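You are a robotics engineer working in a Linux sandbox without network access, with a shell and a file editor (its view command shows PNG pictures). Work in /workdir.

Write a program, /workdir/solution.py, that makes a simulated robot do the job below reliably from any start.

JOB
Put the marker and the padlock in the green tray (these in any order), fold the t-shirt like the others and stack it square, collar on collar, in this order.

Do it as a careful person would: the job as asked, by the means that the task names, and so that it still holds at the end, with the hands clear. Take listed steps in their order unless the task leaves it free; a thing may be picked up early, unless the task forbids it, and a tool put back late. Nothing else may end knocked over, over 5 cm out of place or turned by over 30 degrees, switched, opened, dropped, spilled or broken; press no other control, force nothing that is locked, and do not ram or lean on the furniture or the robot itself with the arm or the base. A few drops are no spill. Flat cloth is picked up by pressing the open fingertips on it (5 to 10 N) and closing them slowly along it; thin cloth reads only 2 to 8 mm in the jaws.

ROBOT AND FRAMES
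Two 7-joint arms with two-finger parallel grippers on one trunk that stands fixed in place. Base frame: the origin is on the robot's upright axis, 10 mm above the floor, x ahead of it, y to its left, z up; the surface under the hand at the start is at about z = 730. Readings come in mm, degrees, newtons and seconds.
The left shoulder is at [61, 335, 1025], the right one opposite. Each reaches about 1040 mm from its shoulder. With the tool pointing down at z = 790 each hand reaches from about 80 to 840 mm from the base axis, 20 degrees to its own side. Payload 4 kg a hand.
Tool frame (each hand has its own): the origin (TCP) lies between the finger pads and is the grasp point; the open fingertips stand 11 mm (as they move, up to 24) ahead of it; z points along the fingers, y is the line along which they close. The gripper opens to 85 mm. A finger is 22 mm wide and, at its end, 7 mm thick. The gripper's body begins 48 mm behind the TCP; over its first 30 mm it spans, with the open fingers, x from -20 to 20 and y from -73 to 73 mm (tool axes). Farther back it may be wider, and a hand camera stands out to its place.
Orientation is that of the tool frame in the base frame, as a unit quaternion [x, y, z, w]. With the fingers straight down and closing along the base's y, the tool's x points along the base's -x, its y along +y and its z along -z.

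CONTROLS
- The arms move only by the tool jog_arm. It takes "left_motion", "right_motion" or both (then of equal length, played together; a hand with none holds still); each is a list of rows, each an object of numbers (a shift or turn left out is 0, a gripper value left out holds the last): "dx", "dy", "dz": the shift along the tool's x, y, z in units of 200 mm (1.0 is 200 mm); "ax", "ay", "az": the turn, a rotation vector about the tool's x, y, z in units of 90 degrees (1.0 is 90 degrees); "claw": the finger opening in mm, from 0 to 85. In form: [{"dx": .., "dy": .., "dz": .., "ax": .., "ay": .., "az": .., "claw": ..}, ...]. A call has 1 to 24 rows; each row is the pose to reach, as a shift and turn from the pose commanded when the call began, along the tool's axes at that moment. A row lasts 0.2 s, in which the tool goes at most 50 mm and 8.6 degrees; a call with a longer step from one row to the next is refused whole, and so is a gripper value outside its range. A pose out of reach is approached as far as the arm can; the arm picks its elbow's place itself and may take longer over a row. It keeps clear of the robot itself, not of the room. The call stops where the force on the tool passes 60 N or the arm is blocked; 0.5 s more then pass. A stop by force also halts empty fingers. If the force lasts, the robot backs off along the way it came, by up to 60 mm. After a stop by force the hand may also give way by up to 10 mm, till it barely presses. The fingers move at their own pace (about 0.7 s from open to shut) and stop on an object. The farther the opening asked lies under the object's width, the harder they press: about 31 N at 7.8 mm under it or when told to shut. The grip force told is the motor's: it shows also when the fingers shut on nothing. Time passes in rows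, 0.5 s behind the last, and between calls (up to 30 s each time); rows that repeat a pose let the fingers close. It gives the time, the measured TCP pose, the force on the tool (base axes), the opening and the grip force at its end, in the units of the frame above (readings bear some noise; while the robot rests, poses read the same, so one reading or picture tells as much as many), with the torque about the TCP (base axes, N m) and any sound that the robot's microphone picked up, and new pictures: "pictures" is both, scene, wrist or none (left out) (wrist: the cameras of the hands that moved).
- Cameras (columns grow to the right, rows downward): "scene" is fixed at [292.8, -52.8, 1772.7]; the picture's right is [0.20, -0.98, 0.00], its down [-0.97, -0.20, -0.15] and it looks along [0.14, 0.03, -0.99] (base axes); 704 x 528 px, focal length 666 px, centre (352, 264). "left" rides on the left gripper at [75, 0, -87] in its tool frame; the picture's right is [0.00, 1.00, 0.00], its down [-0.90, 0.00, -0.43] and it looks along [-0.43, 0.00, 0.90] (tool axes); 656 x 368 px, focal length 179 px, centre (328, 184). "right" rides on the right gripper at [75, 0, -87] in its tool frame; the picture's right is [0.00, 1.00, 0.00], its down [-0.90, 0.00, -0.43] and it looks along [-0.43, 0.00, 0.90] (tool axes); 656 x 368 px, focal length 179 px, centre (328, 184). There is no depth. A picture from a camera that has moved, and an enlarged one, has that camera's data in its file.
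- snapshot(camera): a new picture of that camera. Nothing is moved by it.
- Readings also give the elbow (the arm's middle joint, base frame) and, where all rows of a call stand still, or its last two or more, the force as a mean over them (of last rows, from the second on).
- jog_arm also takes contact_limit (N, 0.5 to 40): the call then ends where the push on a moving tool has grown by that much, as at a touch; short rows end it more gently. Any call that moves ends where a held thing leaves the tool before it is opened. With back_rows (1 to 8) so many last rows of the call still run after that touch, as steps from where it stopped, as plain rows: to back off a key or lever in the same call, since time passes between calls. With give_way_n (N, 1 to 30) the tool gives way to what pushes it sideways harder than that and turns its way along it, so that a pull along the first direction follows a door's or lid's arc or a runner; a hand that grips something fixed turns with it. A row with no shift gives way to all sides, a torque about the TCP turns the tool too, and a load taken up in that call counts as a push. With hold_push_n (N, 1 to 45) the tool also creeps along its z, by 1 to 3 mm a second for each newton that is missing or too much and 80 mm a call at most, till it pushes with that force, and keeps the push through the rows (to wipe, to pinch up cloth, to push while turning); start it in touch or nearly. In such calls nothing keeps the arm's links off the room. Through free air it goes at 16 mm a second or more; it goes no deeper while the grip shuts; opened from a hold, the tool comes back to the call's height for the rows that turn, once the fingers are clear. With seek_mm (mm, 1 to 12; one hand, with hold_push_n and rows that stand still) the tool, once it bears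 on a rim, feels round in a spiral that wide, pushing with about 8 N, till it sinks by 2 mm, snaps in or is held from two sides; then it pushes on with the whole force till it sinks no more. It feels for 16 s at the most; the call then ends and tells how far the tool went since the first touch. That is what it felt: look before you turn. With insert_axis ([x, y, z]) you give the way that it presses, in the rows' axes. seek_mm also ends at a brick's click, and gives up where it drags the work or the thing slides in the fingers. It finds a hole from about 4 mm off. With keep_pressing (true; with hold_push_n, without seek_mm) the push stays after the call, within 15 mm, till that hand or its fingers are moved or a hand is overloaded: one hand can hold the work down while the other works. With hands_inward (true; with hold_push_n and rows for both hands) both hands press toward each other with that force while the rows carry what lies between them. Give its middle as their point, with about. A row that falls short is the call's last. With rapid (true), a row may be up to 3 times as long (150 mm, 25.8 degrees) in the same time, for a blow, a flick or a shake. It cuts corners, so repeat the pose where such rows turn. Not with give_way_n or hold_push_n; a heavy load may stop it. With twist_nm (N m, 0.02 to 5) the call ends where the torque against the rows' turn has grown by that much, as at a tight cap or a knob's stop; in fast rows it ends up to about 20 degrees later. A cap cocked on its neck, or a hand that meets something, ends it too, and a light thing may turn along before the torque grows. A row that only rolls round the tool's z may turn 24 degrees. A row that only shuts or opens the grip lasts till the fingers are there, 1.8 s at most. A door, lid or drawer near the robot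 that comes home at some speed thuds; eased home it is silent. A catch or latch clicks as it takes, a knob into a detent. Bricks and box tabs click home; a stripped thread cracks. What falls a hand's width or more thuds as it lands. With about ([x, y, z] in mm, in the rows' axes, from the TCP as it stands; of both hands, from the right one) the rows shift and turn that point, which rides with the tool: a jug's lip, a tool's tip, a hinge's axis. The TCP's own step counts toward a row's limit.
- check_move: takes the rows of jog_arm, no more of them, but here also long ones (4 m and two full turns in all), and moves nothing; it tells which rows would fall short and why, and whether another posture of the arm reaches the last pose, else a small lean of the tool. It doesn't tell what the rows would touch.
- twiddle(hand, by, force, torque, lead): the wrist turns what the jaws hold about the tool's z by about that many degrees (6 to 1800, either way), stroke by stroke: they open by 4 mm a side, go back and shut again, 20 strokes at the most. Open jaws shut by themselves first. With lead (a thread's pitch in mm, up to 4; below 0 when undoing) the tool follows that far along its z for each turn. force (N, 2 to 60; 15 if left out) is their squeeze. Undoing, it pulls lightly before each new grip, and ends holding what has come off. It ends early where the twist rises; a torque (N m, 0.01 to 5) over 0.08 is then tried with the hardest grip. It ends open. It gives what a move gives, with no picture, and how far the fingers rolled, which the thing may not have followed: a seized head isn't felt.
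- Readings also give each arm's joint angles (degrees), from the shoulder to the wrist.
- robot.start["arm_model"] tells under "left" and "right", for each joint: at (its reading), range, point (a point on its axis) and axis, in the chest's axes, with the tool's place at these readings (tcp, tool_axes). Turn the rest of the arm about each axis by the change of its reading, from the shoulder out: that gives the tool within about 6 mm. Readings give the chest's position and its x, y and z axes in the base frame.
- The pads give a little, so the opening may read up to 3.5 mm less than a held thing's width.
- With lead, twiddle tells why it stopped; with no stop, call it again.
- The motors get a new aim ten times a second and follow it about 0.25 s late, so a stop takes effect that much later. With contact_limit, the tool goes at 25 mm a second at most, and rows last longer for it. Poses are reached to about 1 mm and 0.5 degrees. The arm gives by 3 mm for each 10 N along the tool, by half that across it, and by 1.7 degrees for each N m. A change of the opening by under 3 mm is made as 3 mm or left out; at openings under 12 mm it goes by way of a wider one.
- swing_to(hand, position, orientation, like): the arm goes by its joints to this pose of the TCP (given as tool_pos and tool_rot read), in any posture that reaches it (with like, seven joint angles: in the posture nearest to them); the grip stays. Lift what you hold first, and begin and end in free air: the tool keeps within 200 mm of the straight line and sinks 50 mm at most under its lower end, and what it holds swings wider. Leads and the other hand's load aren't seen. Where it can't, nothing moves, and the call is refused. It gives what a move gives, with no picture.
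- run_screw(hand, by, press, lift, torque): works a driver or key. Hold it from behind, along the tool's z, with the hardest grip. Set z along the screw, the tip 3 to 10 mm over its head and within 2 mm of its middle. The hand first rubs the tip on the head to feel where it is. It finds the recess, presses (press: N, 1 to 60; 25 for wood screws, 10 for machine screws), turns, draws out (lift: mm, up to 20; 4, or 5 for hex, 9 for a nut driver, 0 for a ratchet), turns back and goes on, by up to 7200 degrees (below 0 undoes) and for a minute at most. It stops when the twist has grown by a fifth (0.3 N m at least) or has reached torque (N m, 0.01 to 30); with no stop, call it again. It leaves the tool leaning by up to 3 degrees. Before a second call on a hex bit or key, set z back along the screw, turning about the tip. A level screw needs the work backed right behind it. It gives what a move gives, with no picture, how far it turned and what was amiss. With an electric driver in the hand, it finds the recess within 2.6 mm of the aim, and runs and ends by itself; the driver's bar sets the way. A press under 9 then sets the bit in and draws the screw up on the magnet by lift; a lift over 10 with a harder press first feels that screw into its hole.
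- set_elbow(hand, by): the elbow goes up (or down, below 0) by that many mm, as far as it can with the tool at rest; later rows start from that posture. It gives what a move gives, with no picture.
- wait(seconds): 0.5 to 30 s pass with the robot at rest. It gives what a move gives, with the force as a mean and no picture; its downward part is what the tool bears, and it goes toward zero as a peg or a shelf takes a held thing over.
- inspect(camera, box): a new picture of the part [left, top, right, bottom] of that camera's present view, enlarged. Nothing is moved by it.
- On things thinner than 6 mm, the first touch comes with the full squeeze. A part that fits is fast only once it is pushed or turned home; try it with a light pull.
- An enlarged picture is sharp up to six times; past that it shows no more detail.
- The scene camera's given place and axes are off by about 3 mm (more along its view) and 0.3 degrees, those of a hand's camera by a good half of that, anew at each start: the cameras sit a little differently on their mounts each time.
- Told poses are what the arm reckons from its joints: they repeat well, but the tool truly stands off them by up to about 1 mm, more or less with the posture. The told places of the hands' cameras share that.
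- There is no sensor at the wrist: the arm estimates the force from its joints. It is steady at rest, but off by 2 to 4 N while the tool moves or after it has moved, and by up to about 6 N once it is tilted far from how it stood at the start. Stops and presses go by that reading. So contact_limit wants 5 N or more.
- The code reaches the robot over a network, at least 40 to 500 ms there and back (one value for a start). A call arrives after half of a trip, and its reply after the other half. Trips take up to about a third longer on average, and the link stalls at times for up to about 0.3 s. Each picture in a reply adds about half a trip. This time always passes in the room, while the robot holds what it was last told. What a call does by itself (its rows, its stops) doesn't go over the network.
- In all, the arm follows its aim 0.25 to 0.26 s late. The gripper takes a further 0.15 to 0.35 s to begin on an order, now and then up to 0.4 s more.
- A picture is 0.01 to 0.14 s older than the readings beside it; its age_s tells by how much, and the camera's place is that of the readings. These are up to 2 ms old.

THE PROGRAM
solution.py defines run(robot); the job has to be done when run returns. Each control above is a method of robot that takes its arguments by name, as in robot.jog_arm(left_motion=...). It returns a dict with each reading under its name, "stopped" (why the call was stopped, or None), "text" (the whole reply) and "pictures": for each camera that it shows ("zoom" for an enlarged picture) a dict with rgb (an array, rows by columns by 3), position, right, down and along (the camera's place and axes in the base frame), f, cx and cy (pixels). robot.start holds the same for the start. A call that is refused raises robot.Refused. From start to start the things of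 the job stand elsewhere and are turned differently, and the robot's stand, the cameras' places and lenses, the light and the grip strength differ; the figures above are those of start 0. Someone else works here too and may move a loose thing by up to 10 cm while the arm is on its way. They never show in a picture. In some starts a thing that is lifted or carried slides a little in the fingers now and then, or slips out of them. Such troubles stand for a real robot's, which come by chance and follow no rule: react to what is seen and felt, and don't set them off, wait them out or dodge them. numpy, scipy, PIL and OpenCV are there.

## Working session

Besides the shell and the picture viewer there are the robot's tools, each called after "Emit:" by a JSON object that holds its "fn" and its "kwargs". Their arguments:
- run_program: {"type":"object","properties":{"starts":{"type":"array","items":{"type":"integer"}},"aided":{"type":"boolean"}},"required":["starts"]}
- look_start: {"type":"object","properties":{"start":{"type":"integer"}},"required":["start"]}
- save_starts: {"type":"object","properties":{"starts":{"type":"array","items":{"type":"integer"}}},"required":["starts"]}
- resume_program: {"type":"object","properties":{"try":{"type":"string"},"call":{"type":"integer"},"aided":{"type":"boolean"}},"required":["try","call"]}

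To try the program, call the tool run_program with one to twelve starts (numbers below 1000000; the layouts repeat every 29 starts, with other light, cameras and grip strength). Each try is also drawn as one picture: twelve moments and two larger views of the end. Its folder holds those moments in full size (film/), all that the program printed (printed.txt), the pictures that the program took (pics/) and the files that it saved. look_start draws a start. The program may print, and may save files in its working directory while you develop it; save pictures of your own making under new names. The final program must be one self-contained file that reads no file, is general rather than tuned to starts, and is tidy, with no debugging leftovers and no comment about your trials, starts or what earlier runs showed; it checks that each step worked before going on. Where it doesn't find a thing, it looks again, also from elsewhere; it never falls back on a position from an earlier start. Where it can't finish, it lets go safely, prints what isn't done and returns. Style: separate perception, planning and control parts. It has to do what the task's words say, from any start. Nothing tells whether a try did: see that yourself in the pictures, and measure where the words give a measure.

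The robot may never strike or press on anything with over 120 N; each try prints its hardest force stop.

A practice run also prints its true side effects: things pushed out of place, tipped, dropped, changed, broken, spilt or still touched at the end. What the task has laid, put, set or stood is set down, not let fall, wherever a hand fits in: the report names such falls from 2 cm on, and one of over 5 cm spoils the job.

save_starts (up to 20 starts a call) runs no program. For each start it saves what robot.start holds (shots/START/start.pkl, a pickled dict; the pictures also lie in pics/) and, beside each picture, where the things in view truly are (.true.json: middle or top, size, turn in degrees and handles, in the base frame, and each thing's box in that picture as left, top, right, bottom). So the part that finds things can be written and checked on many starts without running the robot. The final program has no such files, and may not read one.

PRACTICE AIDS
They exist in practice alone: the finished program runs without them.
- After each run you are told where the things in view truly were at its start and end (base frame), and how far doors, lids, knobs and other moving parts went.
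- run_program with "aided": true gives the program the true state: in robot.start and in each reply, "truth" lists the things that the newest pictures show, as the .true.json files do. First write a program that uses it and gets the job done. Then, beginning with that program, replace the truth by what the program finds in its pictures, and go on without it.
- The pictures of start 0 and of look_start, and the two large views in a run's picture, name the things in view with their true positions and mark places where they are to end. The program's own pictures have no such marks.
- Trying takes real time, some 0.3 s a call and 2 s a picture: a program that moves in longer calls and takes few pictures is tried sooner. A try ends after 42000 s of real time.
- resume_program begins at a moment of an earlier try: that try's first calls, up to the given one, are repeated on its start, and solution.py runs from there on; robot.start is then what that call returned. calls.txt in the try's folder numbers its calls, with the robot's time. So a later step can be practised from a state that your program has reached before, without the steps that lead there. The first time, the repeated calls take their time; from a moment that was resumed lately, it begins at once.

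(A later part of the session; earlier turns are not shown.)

View /workdir/out/o.png

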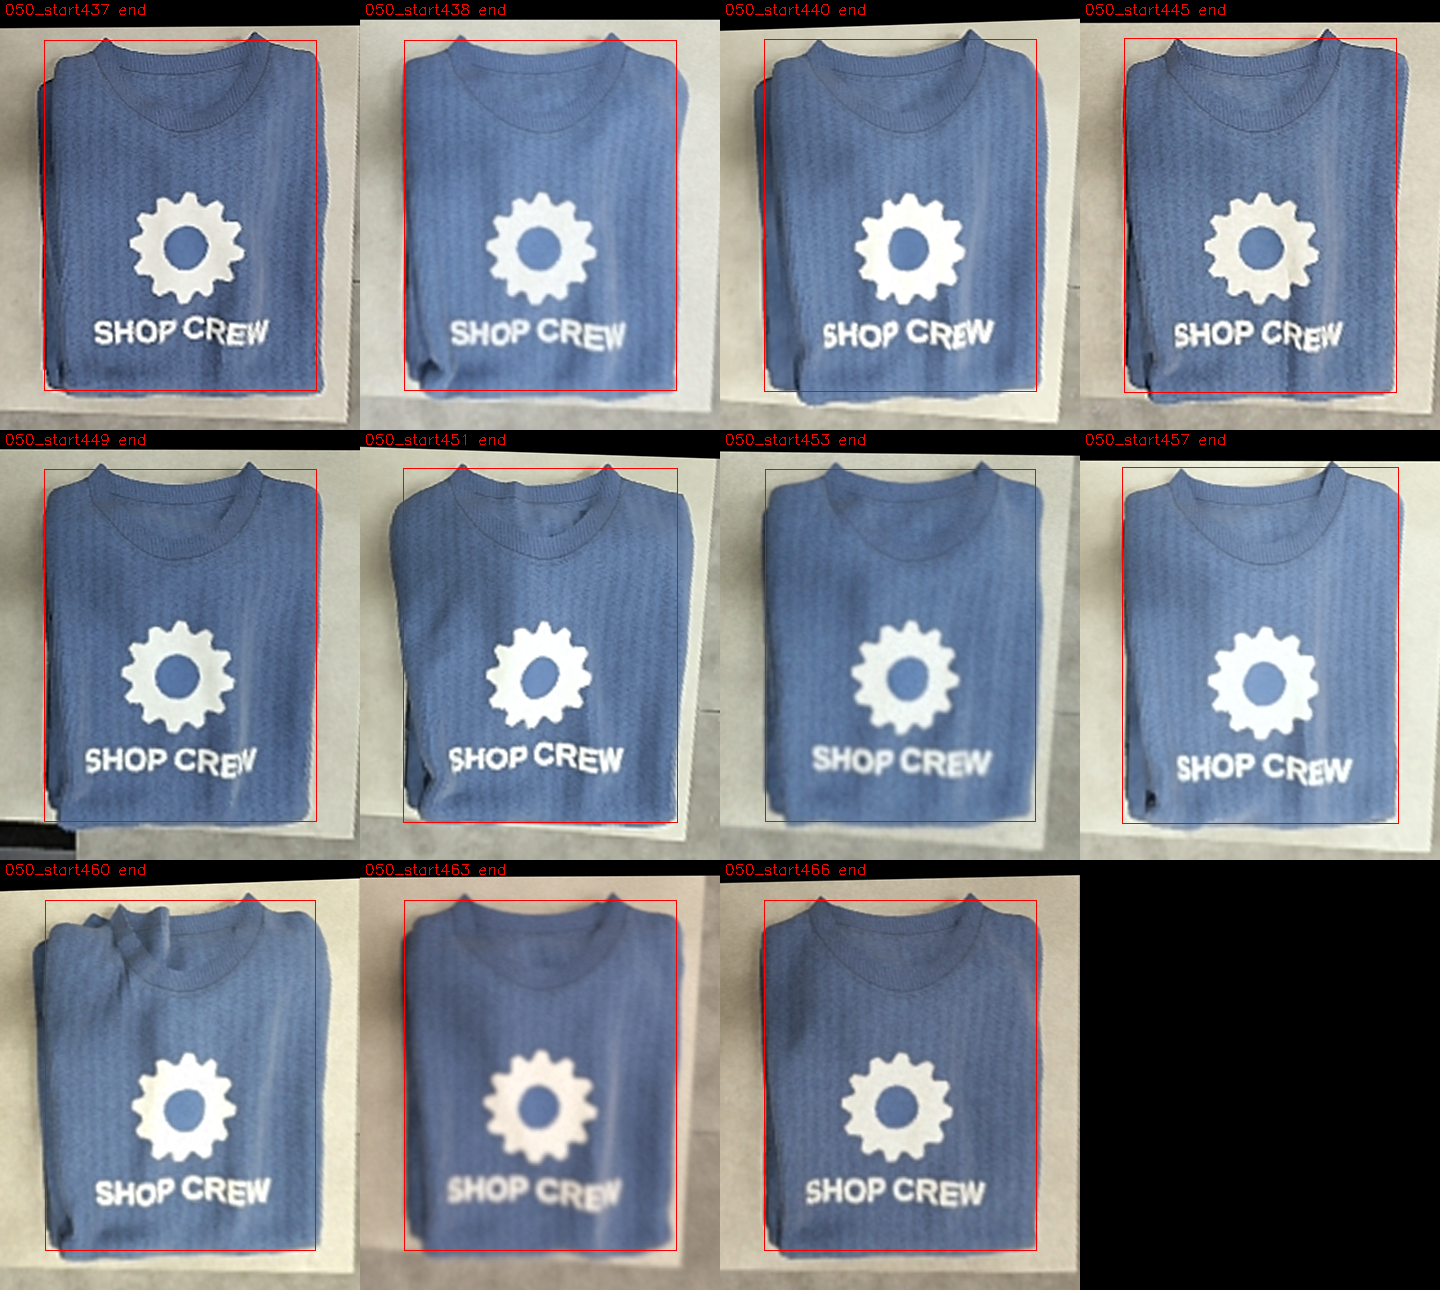

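```bash
cd /workdir; ls; ls tries 2>/dev/null | tail -15; ls -d */050* ; cat dev/src/50_job.py
```

```text
dev
log.txt
out
pics
runs
shots
solution.py
start0
runs/050_start436
runs/050_start437
runs/050_start438
runs/050_start440
runs/050_start445
runs/050_start449
runs/050_start451
runs/050_start453
runs/050_start457
runs/050_start460
runs/050_start463
runs/050_start466
# ---------------------------------------------------------------------------------------
# The job
# ---------------------------------------------------------------------------------------

# `grip_at` is the place along the thing where it is `width` wide; `berth` is how far from the tray's middle it goes.
Thing = namedtuple("Thing", "name look length width grip_at berth")
THINGS = (Thing("padlock", padlock_look, 65.0, 40.0, -16.0, (41.0, 15.0)),
          Thing("marker", marker_look, 120.0, 18.0, 0.0, (12.0, 24.0)))
TRIES = 4
THICKEST_CLOTH = 20.0


class Job:
    def __init__(self, arms):
        self.arms = arms
        self.table, self.felt_heights = TABLE_HEIGHTS.mean(), []
        self.shirt = self.pile = self.pile_home = self.tray = self.area = self.fold_width = None
        self.tray_shift, self.pile_shift = np.zeros(3), 0.0

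    # Looking

    def view(self, **poses):
        """Takes the hands to these poses and returns their cameras' pictures."""
        self.arms.travel(poses)
        return [self.arms.look(hand) for hand in poses]

    def view_length(self, frame, v):
        """Pictures of a garment whose hem is in the origin of `frame`, taken over the line `v`."""
        left, right = both_hands(viewpoint("left", frame(170, v)), viewpoint("right", frame(540, v - 60)))
        return self.view(left=left, right=right)

    def view_pile(self, aside=0.0):
        frame = self.pile.frame
        return [self.view(right=viewpoint("right", frame(aside, v), 310, frame.yaw))[0] for v in (110, -50)]

    @staticmethod
    def perceive(look_and_find):
        """Calls `look_and_find(aside)`; if it finds nothing, again with the viewpoints that far aside."""
        for aside in (0.0, 50.0):
            with suppress(NotSeen):
                return look_and_find(aside)
            log("    ! not seen")  #DBG
        return look_and_find(-50.0)

    def scan_table(self, aside):
        pictures = []
        for x in (400, 660, 920):
            pictures += self.view(**survey_poses(x + aside, aside))
        self.table = find_table_height(pictures)
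        self.shirt = find_shirt(pictures, self.table)
        self.tray = find_tray(pictures, self.table)
        self.area = table_round(self.tray, self.shirt)
        self.pile = fit_box(find_garments(pictures, self.table + 30)[1], self.shirt.frame.yaw)
        log("table", self.table, "shirt", self.shirt.frame.origin, "%.1f %.0f %.0f" % (self.shirt.frame.yaw, *self.shirt[1:3]), self.shirt.cuff)  #DBG

    def measure_pile(self):
        self.pile = self.perceive(lambda aside: find_pile(self.view_pile(aside), self.pile, self.table))
        log("pile", self.pile.frame.origin, "%.1f %.0f %.0f" % (self.pile.frame.yaw, *self.pile[1:3]))  #DBG

    def survey(self):
        """Finds the table's height, the shirt, the pile and the tray."""
        for hand in reversed(HANDS):
            self.arms.swing(hand, survey_poses(400, 0)[hand])
        self.perceive(self.scan_table)
        self.measure_pile()
        self.fold_width = self.pile.width - SPREADING
        self.pile_home = self.pile.frame.origin

    # The marker and the padlock

    def find_things(self):
        """Looks over the tray and the table round it, from further places if need be."""
        places = {}
        for x, y, height in ((-90, 30, 340), (-130, 150, 220), (-130, -80, 220), (0, 0, 160), (130, 50, 260)):
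            pictures = self.view(left=viewpoint("left", self.tray.frame.origin + [x, y, 0], height))
            if height > 300:
                with suppress(NotSeen):
                    self.tray = find_tray(pictures, self.table)
            for thing in THINGS:
                if not places.get(thing):
                    places[thing] = find_thing(pictures, thing.look, self.area, self.tray.frame.origin, 380)
            if all(places.values()):
                return places
        missing = " and the ".join(thing.name for thing in THINGS if not places[thing])
        raise NotSeen(f"the {missing} cannot be seen")

    def close_in(self, thing, place):
        """Hovers over the thing, following it if it is moved. Returns its place and the hand's heading."""
        for _ in range(TRIES):
            heading = nearest_angle(place.yaw, bearing(place.origin - SHOULDERS["left"]) / 2, 180)
            pictures = self.view(left=grip_pose(place, thing.grip_at, heading, 85, WIDE_OPEN))
            expected, place = place, find_thing(pictures, thing.look, self.area, place.origin, 130)
            if not place:
                raise NotSeen(f"the {thing.name} is no longer where it was")
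            log(thing.name, place.origin, place.yaw, place.score)  #DBG
            if np.linalg.norm(place.origin - expected.origin) < 12:
                break
        return place, nearest_angle(place.yaw, heading, 180)

    def nudge_tray(self, shift):
        start, end = nudge_poses(self.tray, shift)
        self.arms.move({"left": [shifted(start, UP * 50, start.opening)] * 3 + [start]})
        self.arms.move({"left": [end, shifted(end, -8 * unit(shift))]}, pace=6)
        self.arms.rise("left", 70)
        self.tray_shift = self.tray_shift + shift

    def pick_up(self, thing, place, heading):
        arms = self.arms
        arms.move({"left": [grip_pose(place, thing.grip_at, heading, height, thing.width + 2 * PLAY)
                            for height in (55, TRAY_RIM)]})
        touched = arms.touch_down("left", TRAY_RIM + 18)
        height = touched_height(arms.pose("left"), arms.opening("left"))
        if not touched or height > self.table + 9:
            raise Trouble(f"the fingers did not come down beside the {thing.name}")
        arms.set_opening("left", 0, rise=3 + thing.width / 10)
        if abs(arms.opening("left") + 1 - thing.width) > 5:
            raise Trouble(f"the jaws read {arms.opening('left')} mm, which is not the {thing.name}")
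        self.felt_heights.append(height)
        self.table = min(self.felt_heights)
        arms.move({"left": [grip_pose(place, thing.grip_at, heading, CARRY_HEIGHT)]}, pace=25, holding=True)

    def set_down(self, thing, place, yaw_in_hand):
        """Carries the held thing low over the table and lowers it till it rests along the frame `place`."""
        arms = self.arms
        heading = nearest_angle(place.yaw, bearing(arms.pose("left").rotation.apply([1, 0, 0])) / 2 - 20, 180)
        place = Frame(place.origin, heading + yaw_in_hand)
        arms.move({"left": [grip_pose(place, thing.grip_at, heading, height)
                            for height in (CARRY_HEIGHT, CARRY_HEIGHT, TRAY_RIM + 6)]}, holding=True)
        if not arms.touch_down("left", TRAY_RIM + 14) or arms.pose("left").tip[2] > self.table + TRAY_RIM - 6:
            raise Trouble(f"the {thing.name} did not come to rest inside the tray")
        arms.let_go("left")

    def move_to_tray(self, thing, place, other):
        """One attempt. If it fails with the thing in the hand, the thing is put back."""
        arms = self.arms
        place, heading = self.close_in(thing, place)
        shift = tray_shift_needed(self.tray, thing, place)
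        if shift.any() and np.linalg.norm(self.tray_shift + shift) < 45:
            say("nudge", shift)  #DBG
            self.nudge_tray(shift)
            return
        try:
            self.pick_up(thing, place, heading)
            self.set_down(thing, berth(self.tray, thing, other), place.yaw - heading)
        except Trouble:
            arms.rise("left", max(self.table + CARRY_HEIGHT - arms.pose("left").tip[2], 0))
            if arms.holds_something("left"):
                arms.move({"left": [grip_pose(place, thing.grip_at, heading, height)
                                    for height in (CARRY_HEIGHT, TRAY_RIM)]})
                arms.touch_down("left", TRAY_RIM + 14)
                arms.let_go("left")
            raise

    def put_things_in_tray(self):
        """Takes the things in turn, so that one which lies in the other's way is cleared first."""
        places = self.find_things()
        for thing, other in [THINGS, THINGS[::-1]] * (TRIES + 2):
            if not in_tray(self.tray, thing, places[thing]):
                try:
                    self.move_to_tray(thing, places[thing], places[other])
                except Trouble as trouble:
                    say(f"Trying again: {trouble}.")
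                places = self.find_things()
        self.check_tray(places)

    def check_tray(self, places):
        for thing, place in places.items():
            if not in_tray(self.tray, thing, place):
                raise Trouble(f"the {thing.name} is not in the tray")

    # The t-shirt

    def take_cloth(self, plan, anchor, opening, push, least):
        """Pinches the cloth at `plan(attempt)`; a hand that reads under `least` mm spreads it out and tries again."""
        arms, hands = self.arms, HANDS
        for attempt in range(TRIES):
            arms.pinch({hand: plan(attempt)[hand] for hand in hands}, anchor, opening, push)
            say("pinch", [self.arms.opening(h) for h in HANDS], np.array([self.arms.pose(h).tip[2] - self.table for h in HANDS]))  #DBG
            hands = [hand for hand in hands if not least <= arms.opening(hand) <= THICKEST_CLOTH]
            if not hands:
                return
            arms.unpinch(hands, anchor, opening, push)
        raise Trouble("the cloth could not be pinched up")

    def lay_down(self, ways, sweep, clearances=(0, 0)):
        """Lays the cloth down and lets go. If one hand loses it this late, the other finishes the move."""
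        self.arms.move(ways)
        self.arms.move(release_ways(self.arms.poses(), sweep, clearances))

    def persist(self, step):
        """Does a step with the cloth. If that fails, the cloth is laid back, and after a slip the step starts anew."""
        for tries_left in reversed(range(TRIES)):
            try:
                return step()
            except Trouble as trouble:
                if any(map(self.arms.holds_something, HANDS)):
                    self.arms.retrace()
                    self.arms.move(release_ways(self.arms.poses(), np.zeros(3)))
                if not tries_left or not isinstance(trouble, Slipped):
                    raise
                say(f"Trying again: {trouble}.")

    def fold_left_side(self):
        arms = self.arms
        checkpoint(self)  #DBG
        shirt = self.perceive(lambda aside: find_shirt(self.view_length(self.shirt.frame, 120 + aside), self.table))
        if abs(shirt.width - self.shirt.width) > 30 or np.linalg.norm(shirt.cuff - self.shirt.cuff) > 60:
            raise Trouble("the t-shirt no longer lies spread out")
        self.shirt = shirt
        log("shirt", self.shirt.frame.origin, "%.1f %.0f %.0f" % (self.shirt.frame.yaw, *self.shirt[1:3]), self.shirt.cuff)  #DBG
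        self.take_cloth(lambda attempt: side_fold_grips(shirt, 5 * attempt),
                        anchor=-shirt.frame.left, opening=40, push=7, least=1.5)
        rise, fall = side_fold_ways(shirt, arms.poses(), self.fold_width)
        arms.move(rise, holding=True)
        self.lay_down(fall, -50 * shirt.frame.left)

    def turn_over(self):
        """Turns the shirt over onto its right side. Returns the site of the strip."""
        arms, shirt, width = self.arms, self.shirt, self.fold_width
        checkpoint(self)  #DBG
        crease = self.perceive(lambda aside: find_crease(self.view_length(shirt.frame, 120 + aside), shirt))
        say("want %.0f crease %.0f %.0f" % (width / 2, crease(30), crease(640)))  #DBG
        report(self, shirt.frame)  #DBG
        if max(abs(crease(u) - width / 2) for u in (0, shirt.length)) > 50:
            raise Trouble("the t-shirt's left side is not folded in")
        site = strip_site(shirt, self.tray, width)
        self.take_cloth(lambda attempt: crease_grips(shirt, crease - 5 * attempt),
                        anchor=-shirt.frame.left, opening=40, push=7, least=1.8)
        held = arms.poses()
        grips = {hand: turn(UP, site.yaw - shirt.frame.yaw) * held[hand].rotation for hand in HANDS}
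        arms.move(hoist_ways(shirt, held, site, width), holding=True)
        fold = second_crease(shirt, crease, find_flap(arms.look("left"), site, width), width)
        say("flap edge %.1f" % fold); report(self, site)  #DBG
        self.lay_down(turn_over_ways(site, fold, arms.poses(), grips, width), -40 * site.left)
        return site

    def slide_pile(self, distance):
        """Slides the pile to its left (or right, below 0) with the fingertips of the right hand."""
        start, *way, end = push_poses(self.pile, self.table, -np.sign(distance), abs(distance))
        self.arms.move({"right": [shifted(start, UP * 130, start.opening), start]})
        self.arms.move({"right": [*way, end]}, pace=15)
        self.pile = self.pile._replace(frame=Frame(self.pile.frame(0, distance), self.pile.frame.yaw))
        self.pile_shift += distance
        back = 20 * unit(start.tip - end.tip)
        self.arms.move({"right": [shifted(end, back), shifted(end, back + UP * 130)]})

    def stack(self, site):
        arms, shirt = self.arms, self.shirt
        checkpoint(self, site)  #DBG
        middle = site(shirt.length / 2, -self.fold_width / 2, 5)
        strip = self.perceive(lambda aside: find_folded(self.view_length(site, aside - 80), Frame(middle, site.yaw)))
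        l, r = side_lines(site.local(outline_near([arms.look(h) for h in HANDS], self.table + 5, middle)), 20, 640)  #DBG
        say("strip %.0f x %.0f" % strip[1:], "hem %.0f %.0f shoulder %.0f %.0f" % (l(30), r(30), l(640), r(640)))  #DBG
        report(self, strip.frame)  #DBG
        if abs(strip.width - self.fold_width) > 50 or abs(strip.length - shirt.length) > 60:
            raise Trouble("the t-shirt does not lie in a strip as wide as the pile")
        slide = slide_needed(self.pile, strip)
        log("slide", slide)  #DBG
        if slide:
            self.slide_pile(slide)
        self.measure_pile()
        front = strip.length / 2 + 14
        self.take_cloth(lambda attempt: waist_grips(strip, strip.length / 2 - front, 7 * attempt),
                        anchor=np.zeros(3), opening=WAIST_OPENING, push=10, least=3)
        checkpoint(self, strip, front)  #DBG
        lift, carry, lay = stacking_ways(arms.poses(), strip, self.pile, front - WAIST_OPENING / 2)
        for ways in (lift, carry):
            arms.move(ways, holding=True)
            arms.look("left"); arms.look("right"); report(self, self.pile.frame)  #DBG
        self.lay_down(lay, -(WAIST_OPENING / 2 + 8) * self.pile.frame.ahead, clearances=(17, 0))

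    def check_stack(self):
        """Makes sure that the stack is hardly larger than the pile was. Returns its middle."""
        top = Frame(self.pile.frame(0, 0, PILE_SWELL), self.pile.frame.yaw)
        stack = self.perceive(lambda aside: find_stack(self.view_pile(aside), top))
        say("stacked", top.local(stack.frame.origin), "%.1f %.0f %.0f" % (stack.frame.yaw - top.yaw, *stack[1:]))  #DBG
        report(self, self.pile.frame)  #DBG
        growth = max(stack.length - self.pile.length - 2 * PILE_SWELL, stack.width - self.pile.width)
        if growth > 25:
            raise Trouble(f"the stack is {growth:.0f} mm larger than the pile was")
        return stack.frame.origin

    def fold_and_stack(self):
        self.persist(self.fold_left_side)
        site = self.persist(self.turn_over)
        self.persist(lambda: self.stack(site))
        self.stand_back("left")
        if cloth_lies_at([self.arms.look("left")], site(self.shirt.length / 2, -self.fold_width / 2)):
            raise Trouble("the t-shirt still lies beside the pile")
        self.check_stack()

    # Finishing

    def stand_back(self, hand):
        """Lets go of what the hand may still hold, and takes it up and to its own side."""
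        if self.arms.holds_something(hand):
            self.arms.rise(hand, min(self.table + 80 - self.arms.pose(hand).tip[2], 0))
            self.arms.touch_down(hand, 46)
            self.arms.let_go(hand)
        self.arms.rise(hand, max(self.table + 100 - self.arms.pose(hand).tip[2], 0))
        self.arms.travel({hand: survey_poses(400, 0)[hand]})

    def tidy_up(self):
        self.stand_back("left")
        self.stand_back("right")
        if self.pile_shift:
            self.slide_pile(-self.pile_shift)
            try:
                distance = np.linalg.norm((self.check_stack() - self.pile_home)[:2])
            finally:
                self.stand_back("right")
            if distance > 45:
                raise Trouble(f"the pile lies {distance:.0f} mm from its place")


def run(robot):
    job = Job(Arms(robot))
    steps = [("finding the things", job.survey),
             ("putting the marker and the padlock in the tray", job.put_things_in_tray),
             ("folding and stacking the t-shirt", job.fold_and_stack)]
    steps = debug_steps(job, steps)  #DBG
    for index, (_, step) in enumerate(steps):
        try:
            step()
        except Trouble as trouble:
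            say(f"Not done: {', '.join(name for name, _ in steps[index:])} ({trouble}).")
            break
    try:
        job.tidy_up()
    except Trouble as trouble:
        say(f"Not done: leaving the pile square in its place, with the hands clear ({trouble}).")
```

```bash
cd /workdir; cat dev/src/00_head.py dev/src/10_geometry.py dev/src/30_planning.py
```

```text
"""Put the marker and the padlock in the tray, then fold the t-shirt and stack it on its pile.

The shirt lies face down, the pile lies face up, and all collars point away from the robot.
So the shirt is folded in three two-handed moves:
  1. its left side is folded in;
  2. it is lifted by that crease and turned over onto its right side, which leaves a
     face-up strip with both sides tucked under;
  3. the strip is lifted by its middle, so that it hangs doubled, and is laid on the pile.
For the last move the pile is slid into the reach of both hands, and afterwards slid back.

Parts: geometry, perception (pictures to places), planning (places to poses), control
(poses to robot calls) and the job itself. Units are mm, degrees and newtons.
"""
from collections import namedtuple
from contextlib import suppress

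import cv2
import numpy as np
from scipy.spatial.transform import Rotation

HANDS = ("left", "right")
UP = np.array([0.0, 0.0, 1.0])


class Trouble(Exception):
    """A step did not work; the message tells what was seen or felt."""


class NotSeen(Trouble):
    """The pictures do not show what was looked for."""


class Slipped(Trouble):
    """What a hand held has left its fingers."""


class FellShort(Trouble):
    """An arm did not get to the pose that was asked."""


# ---------------------------------------------------------------------------------------
# Geometry
# ---------------------------------------------------------------------------------------

def unit(vector):
    return np.asarray(vector, float) / np.linalg.norm(vector)


def bearing(vector):
    return float(np.degrees(np.arctan2(vector[1], vector[0])))


def nearest_angle(angle, wanted, period):
    """The angle that equals `angle` up to whole periods and is nearest to `wanted`."""
    return wanted + (angle - wanted + period / 2) % period - period / 2


def turn(axis, degrees):
    return Rotation.from_rotvec(unit(axis) * degrees, degrees=True)


def ease(share):
    return share * share * (3 - 2 * share)


class Frame:
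    """A level frame: u runs along its yaw, v to the left of that and h up."""

    def __init__(self, origin, yaw=0.0):
        self.origin, self.yaw = np.array(origin, float), float(yaw)
        self.axes = turn(UP, yaw).as_matrix().T
        self.ahead, self.left = self.axes[:2]

    def __call__(self, u, v, h=0.0):
        return self.origin + np.stack(np.broadcast_arrays(u, v, h), -1) @ self.axes

    def local(self, points):
        return (np.asarray(points) - self.origin) @ self.axes.T


# ---------------------------------------------------------------------------------------
# Planning
# ---------------------------------------------------------------------------------------

# `tip` is where the fingertips are when shut; an opening of None keeps the grip as it is.
Pose = namedtuple("Pose", "tip rotation opening", defaults=[None])

# The robot
SHOULDERS = {"left": np.array([60.0, 330.0, 1025.0]), "right": np.array([60.0, -330.0, 1025.0])}
TIP_AHEAD = 24.0             # from the TCP to the shut fingertips
WRIST_TO_TIP = 333.5
WRIST_SPAN = (258.0, 715.0)  # how near to and how far from its shoulder a wrist can be
EASY_REACH = 930.0           # from a shoulder to the fingertips
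FULL_REACH = 1042.0
ARM_GAP = 135.0              # the left wrist passes the right arm by this much
FINGER_WIDTH = 22.0
FINGER_THICKNESS = 7.0
WIDE_OPEN = 85.0

# The small things
PLAY = 12.0                  # between an open finger and the thing
TRAY_RIM = 30.0
CARRY_HEIGHT = 45.0
CORNERS = np.array([[-1, -1, 1, 1], [-1, 1, -1, 1]])

# The side folds. A crease rolls and takes up cloth, so each hand aims off by its creep.
SIDE_CREEP = {"left": 4.0, "right": 21.0}
TURN_CREEP = {"left": 23.0, "right": 13.0}
TRAIL = 85.0                 # the hoisted crease leads the cloth on the table by this much
FLAP_EDGE = -68.0            # about where the edge of that cloth then lies, to the left of the strip's site
FLAP_GRIP = 0.3              # it slides as the shirt is laid back, and keeps this share of its offset from there
SPREADING = 4.0              # the strip widens by this much when it is stacked

# The waist fold. Each hand pinches so far left of the strip's middle that the tucked side hangs straight from it.
WAIST_OPENING = 64.0
WAIST_GRIP = {"left": 77.0, "right": -68.0}
CLAMP = 14.0                 # pinched cloth is held this far behind the fingertips
CUP = 15.0                   # the hands turn against each other, so that the hanging cloth bows and does not pleat
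DRAW = 40.0                  # the collar lands this much too far and is drawn taut
SKEW = -2.5                  # the hanging shoulders turn and drift to the left,
DRIFT = -4.0                 # so they are aimed off by this angle and this shift


def tool(heading, lean=0.0):
    """Fingers down and closing across `heading`; they lean toward it, and the camera is on that side."""
    return Rotation.from_euler("ZYZ", [heading, 180 - lean, 180], degrees=True)


def wrist(tip, rotation):
    return tip - rotation.apply(UP * WRIST_TO_TIP)


def reachable(hand, tip, rotation, opening=None):
    """The pose at `tip` whose tool is tilted from `rotation` just as far as the arm's reach asks."""
    ray = tip - SHOULDERS[hand]
    fingers, distance = rotation.apply(UP), np.linalg.norm(ray)
    angle = np.degrees(np.arccos(fingers @ ray / distance))
    cosines = (distance ** 2 + WRIST_TO_TIP ** 2 - np.square(WRIST_SPAN)) / (2 * distance * WRIST_TO_TIP)
    allowed = np.clip(angle, *np.degrees(np.arccos(np.clip(cosines, -1, 1))))
    return Pose(tip, turn(np.cross(fingers, ray), angle - allowed) * rotation, opening)


def shifted(pose, shift, opening=None):
    return Pose(pose.tip + shift, pose.rotation, opening)


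def leaning(hand, tip, heading, least_lean=0.0):
    """The pose at `tip` with both fingertips level, leaning toward `heading` as far as the reach asks."""
    for lean in np.arange(least_lean, 66.0):
        rotation = tool(heading, lean)
        if np.linalg.norm(wrist(tip, rotation) - SHOULDERS[hand]) < WRIST_SPAN[1] - 5:
            return Pose(tip, rotation)
    raise Trouble(f"the {hand} hand cannot reach the cloth")


def above(pose, height, opening=None):
    """The pose raised so that the lowest corner of the fingertips is `height` over its tip."""
    return shifted(pose, UP * (height + abs(pose.rotation.as_matrix()[2, 0]) * FINGER_WIDTH / 2), opening)


def viewpoint(hand, point, height=340.0, heading=0.0):
    """A pose from which the hand's camera sees the table round `point` clear of the fingers."""
    for lean in range(0, 50, 2):
        tip = Frame(point, heading)(-30 - height * np.tan(np.radians(lean)), 0, height)
        pose = reachable(hand, tip, tool(heading, lean), WIDE_OPEN)
        if np.linalg.norm(wrist(tip, tool(heading, lean)) - SHOULDERS[hand]) < WRIST_SPAN[1] + 40:
            break
    return pose


def survey_poses(x, aside):
    """Viewpoints of both hands, each over its own half of the table, `x` ahead of the robot."""
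    return {hand: viewpoint(hand, np.array([x, y + aside, TABLE_HEIGHTS.mean()]))
            for hand, y in zip(HANDS, (120, -400))}


def both_hands(left, right):
    """Reachable poses for both hands, the left one tilted so that its wrist passes the right arm."""
    right = reachable("right", *right)
    right_arm = Frame(SHOULDERS["right"], bearing(wrist(right.tip, right.rotation) - SHOULDERS["right"]))
    gap = right_arm.local(wrist(left.tip, left.rotation))[1]
    tilt = np.degrees(max(ARM_GAP - gap, 0) / WRIST_TO_TIP)
    return reachable("left", left.tip, turn(right_arm.ahead, -tilt) * left.rotation, left.opening), right


def as_ways(pairs):
    return dict(zip(HANDS, map(list, zip(*(both_hands(*pair) for pair in pairs)))))


def grip_pose(place, grip_at, heading, height, opening=None):
    """The left hand over a thing that lies in the frame `place`."""
    return reachable("left", place(grip_at, 0, height), tool(heading), opening)


def touched_height(pose, opening):
    """The height of what the open fingertips of an upright hand rest on; they draw back as they open."""
    return pose.tip[2] + np.interp(opening, [0, 42, 64, WIDE_OPEN], [0, 2, 6, 13])


def in_tray(tray, thing, place):
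    return contains(tray, place(np.array([-0.5, 0.5]) * thing.length, 0)).all()


def berth(tray, thing, other):
    """The thing's place in the tray: in the corner that is farthest from the other thing."""
    points = [tray.frame(u * thing.berth[0], v * thing.berth[1]) for u in (1, -1) for v in (1, -1)]
    return Frame(max(points, key=lambda point: np.linalg.norm(point - other.origin)), tray.frame.yaw)


def tray_shift_needed(tray, thing, place):
    """The shift that takes the tray's wall from under the open fingers as they come down beside a thing."""
    half = np.array([tray.length, tray.width]) / 2
    grip = tray.frame.local(place(thing.grip_at, 0))[:2]
    axis = np.argmax(np.abs(grip) - half)
    side = np.sign(grip[axis])
    fingers = place(thing.grip_at + CORNERS[0] * FINGER_WIDTH / 2,
                    CORNERS[1] * (thing.width / 2 + PLAY + FINGER_THICKNESS))
    overlap = half[axis] - np.min(side * tray.frame.local(fingers)[:, axis])
    if overlap < -2 or abs(grip[axis]) < half[axis]:
        return np.zeros(3)
    return -side * tray.frame.axes[axis] * (overlap + 8)


def nudge_poses(tray, shift):
    """Where the left fingertips start and end that push the tray from inside, just under its rim."""
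    way = unit(shift)
    wall = np.abs(tray.frame.axes[:2] @ way) @ [tray.length / 2, tray.width / 2] - FINGER_WIDTH / 2 - 2
    touch = tray.frame(0, 0, TRAY_RIM - 7) + way * wall
    return [reachable("left", tip, tool(tray.frame.yaw + 90), 8) for tip in (touch - way * 20, touch + shift)]


def stroke_poses(pose, anchor, gaps):
    """The hand with each of these openings, shifted so that its finger toward `anchor`, if any, stays put."""
    closing = pose.rotation.apply([0, 1, 0])
    closing *= np.sign(closing @ anchor)
    return [shifted(pose, closing * (max(gaps[0], 4) - max(gap, 4)) / 2, gap) for gap in gaps]


def side_fold_grips(shirt, inward):
    """The left hem corner and the left cuff."""
    frame = shirt.frame
    corner, cuff = frame(32, shirt.width / 2 - 25 - inward), frame(*(shirt.cuff - [8, 37 + inward]))
    return {"left": leaning("left", corner, frame.yaw), "right": leaning("right", cuff, frame.yaw + 32)}


def side_fold_ways(shirt, held, width):
    """The rising and the falling half of the arcs that carry the held side over a crease at half the folded `width`."""
    frame, pairs = shirt.frame, []
    for share in np.arange(1, 19) / 18:
        arc = np.array([np.cos(np.pi * share), np.sin(np.pi * share)])
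        arc /= np.linalg.norm(arc, 1.5)
        pair = []
        for hand, heading in zip(HANDS, (0, 32 - 45 * share)):
            u, v, _ = frame.local(held[hand].tip)
            crease = width / 2 + SIDE_CREEP[hand]
            tip = frame(u, crease + (v - crease) * arc[0], 0.95 * (v - crease) * arc[1])
            pair.append(above(leaning(hand, tip, frame.yaw + heading), 3 + 12 * share))
        pairs.append(pair)
    return as_ways(pairs[:9]), as_ways(pairs[9:])


def crease_grips(shirt, crease):
    """Both ends of the first crease, which runs along v = crease(u)."""
    frame = shirt.frame
    hem, shoulder = (frame(u, crease(u) - 10) for u in (30, shirt.length - 62))
    heading = (frame.yaw + bearing(shoulder - SHOULDERS["right"])) / 2
    return {"left": leaning("left", hem, frame.yaw), "right": leaning("right", shoulder, heading)}


def strip_site(shirt, tray, width):
    """Where the strip is to lie, beside the tray and between the arms: a frame in its left hem corner."""
    frame = Frame(shirt.frame(-5, width / 2), min(shirt.frame.yaw, -4))
    corners = tray.frame(CORNERS[0] * tray.length / 2, CORNERS[1] * tray.width / 2)
    between_arms = SHOULDERS["right"][1] + 85 + width - frame.origin[1]
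    return Frame(frame(0, min(frame.local(corners)[:, 1].min() - 25, between_arms)), frame.yaw)


def hoist_ways(shirt, held, site, width):
    """Lifts the crease and draws the shirt to the left till only its right side lies on the table."""
    start, span = held["left"].tip, held["right"].tip - held["left"].tip
    top = site(shirt.frame.local(start)[0], TRAIL, width + 5)
    swing, pairs = site.yaw - bearing(span), []
    for share in np.arange(1, 15) / 14:
        tip = start + (top - start) * [share ** 1.5, share ** 1.5, 1 - (1 - share) ** 1.5]
        twist = turn(UP, swing * share ** 1.5)
        pairs.append((Pose(tip, twist * held["left"].rotation),
                      Pose(tip + twist.apply(span), twist * held["right"].rotation)))
    return as_ways(pairs)


def second_crease(shirt, crease, edge, width):
    """The line v(u) over the site that leaves `width` of cloth up to the first crease; `edge` is that of the flap."""
    return FLAP_EDGE + FLAP_GRIP * (edge - FLAP_EDGE) + shirt.width / 2 + crease(shirt.length / 5) - width


def turn_over_ways(site, fold, held, grips, width):
    """Lays the hanging shirt back over its right side, with the new crease along v = fold(u) over `site`."""
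    pairs = []
    for share in np.linspace(0, 1, 13):
        height, pair = np.interp(share, [0, 0.85, 1], [width, 35, 14]), []
        for hand, tilt in zip(HANDS, (0, 35)):
            u = site.local(held[hand].tip)[0]
            tip = site(u, fold(u) - (width + TURN_CREEP[hand]) * share)
            pair.append(above(Pose(tip, turn(site.ahead, tilt * share) * grips[hand]), height))
        pairs.append(pair)
    return as_ways(pairs)


def waist_grips(strip, waist, outward):
    """Two places across the strip, `waist` from its middle, where a tucked side lies under the front."""
    frame = strip.frame
    return {"left": leaning("left", frame(waist, WAIST_GRIP["left"] + outward), frame.yaw - 90, least_lean=22),
            "right": leaning("right", frame(waist, WAIST_GRIP["right"] - outward), frame.yaw - 90)}


def laying_track(pile, drop, draw):
    """(u, h) over the pile for hands from which cloth hangs by `drop`: it lands `draw` too far and is drawn taut."""
    share = np.linspace(0, 1, 21)
    to_go = (drop + draw) * (1 - (share + ease(share)) / 2)
    return np.c_[pile.length / 2 + 2 - drop + to_go, np.interp(to_go, [0, 45, drop + draw], [12, 32, drop + 14])]


def left_reach(pile, drop, draw, slide=0.0):
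    """How far from its shoulder the left hand starts to lay cloth on the pile, once that is slid to the left."""
    u, h = laying_track(pile, drop, draw)[0]
    return np.linalg.norm(pile.frame(u, WAIST_GRIP["left"] + DRIFT + slide, h) - SHOULDERS["left"]) + CLAMP


def slide_needed(pile, strip):
    """How far the pile has to come toward the strip for the left hand to reach well over its far end."""
    gap = pile.frame.local(strip.frame(np.array([-strip.length / 2, 0]), -strip.width / 2))[:, 1].min() - pile.width / 2
    slides = [0.0, *np.arange(25.0, gap - 40, 5.0)]
    return min(slides, key=lambda slide: max(left_reach(pile, strip.length / 2 - 20, DRAW, slide), EASY_REACH))


def push_poses(pile, table, side, distance):
    """The way of two fingertips that push the pile by the foot of its left (1) or right (-1) side."""
    edge, poses = pile.width / 2 + FINGER_WIDTH / 2 + 2, []
    for out in np.linspace(edge + 30, edge - distance, 6):
        tip = pile.frame(8, side * out, table - pile.frame.origin[2])
        pose = reachable("right", tip, tool(pile.frame.yaw - 90))
        poses.append(above(pose, 32 * abs(pose.rotation.as_matrix()[2, 1]), 64))
    return poses


def stacking_ways(held, strip, pile, drop):
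    """The ways that lift the strip by its waist, carry it over the pile and lay it down."""
    clamps = {hand: strip.frame.local(pose.tip - pose.rotation.apply(UP * CLAMP)) for hand, pose in held.items()}
    waist, _, level = np.mean(list(clamps.values()), 0)
    start = strip.frame(waist, 0, level)

    def pair(middle, aligned, right_tilt, cupped):
        yaw_change = (pile.frame.yaw + SKEW - strip.frame.yaw) * aligned
        frame, poses = Frame(middle, strip.frame.yaw + yaw_change), []
        for hand, tilt, cup in zip(HANDS, (0, right_tilt), (CUP, -CUP)):
            rotation = turn(frame.left, -tilt) * turn(UP, yaw_change + cup * cupped) * held[hand].rotation
            clamp = frame(0, clamps[hand][1])
            rotation = reachable(hand, clamp + unit(clamp - SHOULDERS[hand]) * CLAMP, rotation).rotation
            poses.append(above(Pose(clamp + rotation.apply(UP * CLAMP), rotation), 0))
        return poses

    draw = min(np.arange(DRAW, 0, -5), key=lambda draw: max(left_reach(pile, drop, draw), FULL_REACH))
    along, heights = laying_track(pile, drop, draw).T
    track = pile.frame(along, np.interp(along, [along[-1], 0], [0, DRIFT]), heights + CLAMP)
    top = np.array([*start[:2], track[0][2] + 15])
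    lift = [pair(start + (top - start) * ease(share), 0, 0, min(2 * share, 1)) for share in np.arange(1, 17) / 16]
    carry = [pair(top + (track[0] - top) * ease(share), ease(share), 20 * share, 1) for share in np.arange(1, 19) / 18]
    lay = [pair(point, 1, 20 + 15 * share, min(2.5 * (1 - share), 1))
           for share, point in zip(np.linspace(0, 1, len(track)), track)]
    return as_ways(lift), as_ways(carry), as_ways(lay[1:])


def release_ways(held, sweep, clearances=(0, 0)):
    """The fingers open, rise by their clearance, brush the bit that they held over along `sweep`, and leave."""
    steps = [(0, 0, 0), (0.05, 0.3, 0), (0.2, 0.9, 0), (0.45, 1, 0), (0.75, 1, 2), (1, 1, 10), (1, 0, 50), (1, 0, 90)]
    return as_ways([[shifted(held[hand], sweep * swept + UP * (clearance * cleared + rise), 26)
                     for hand, clearance in zip(HANDS, clearances)] for swept, cleared, rise in steps])
```

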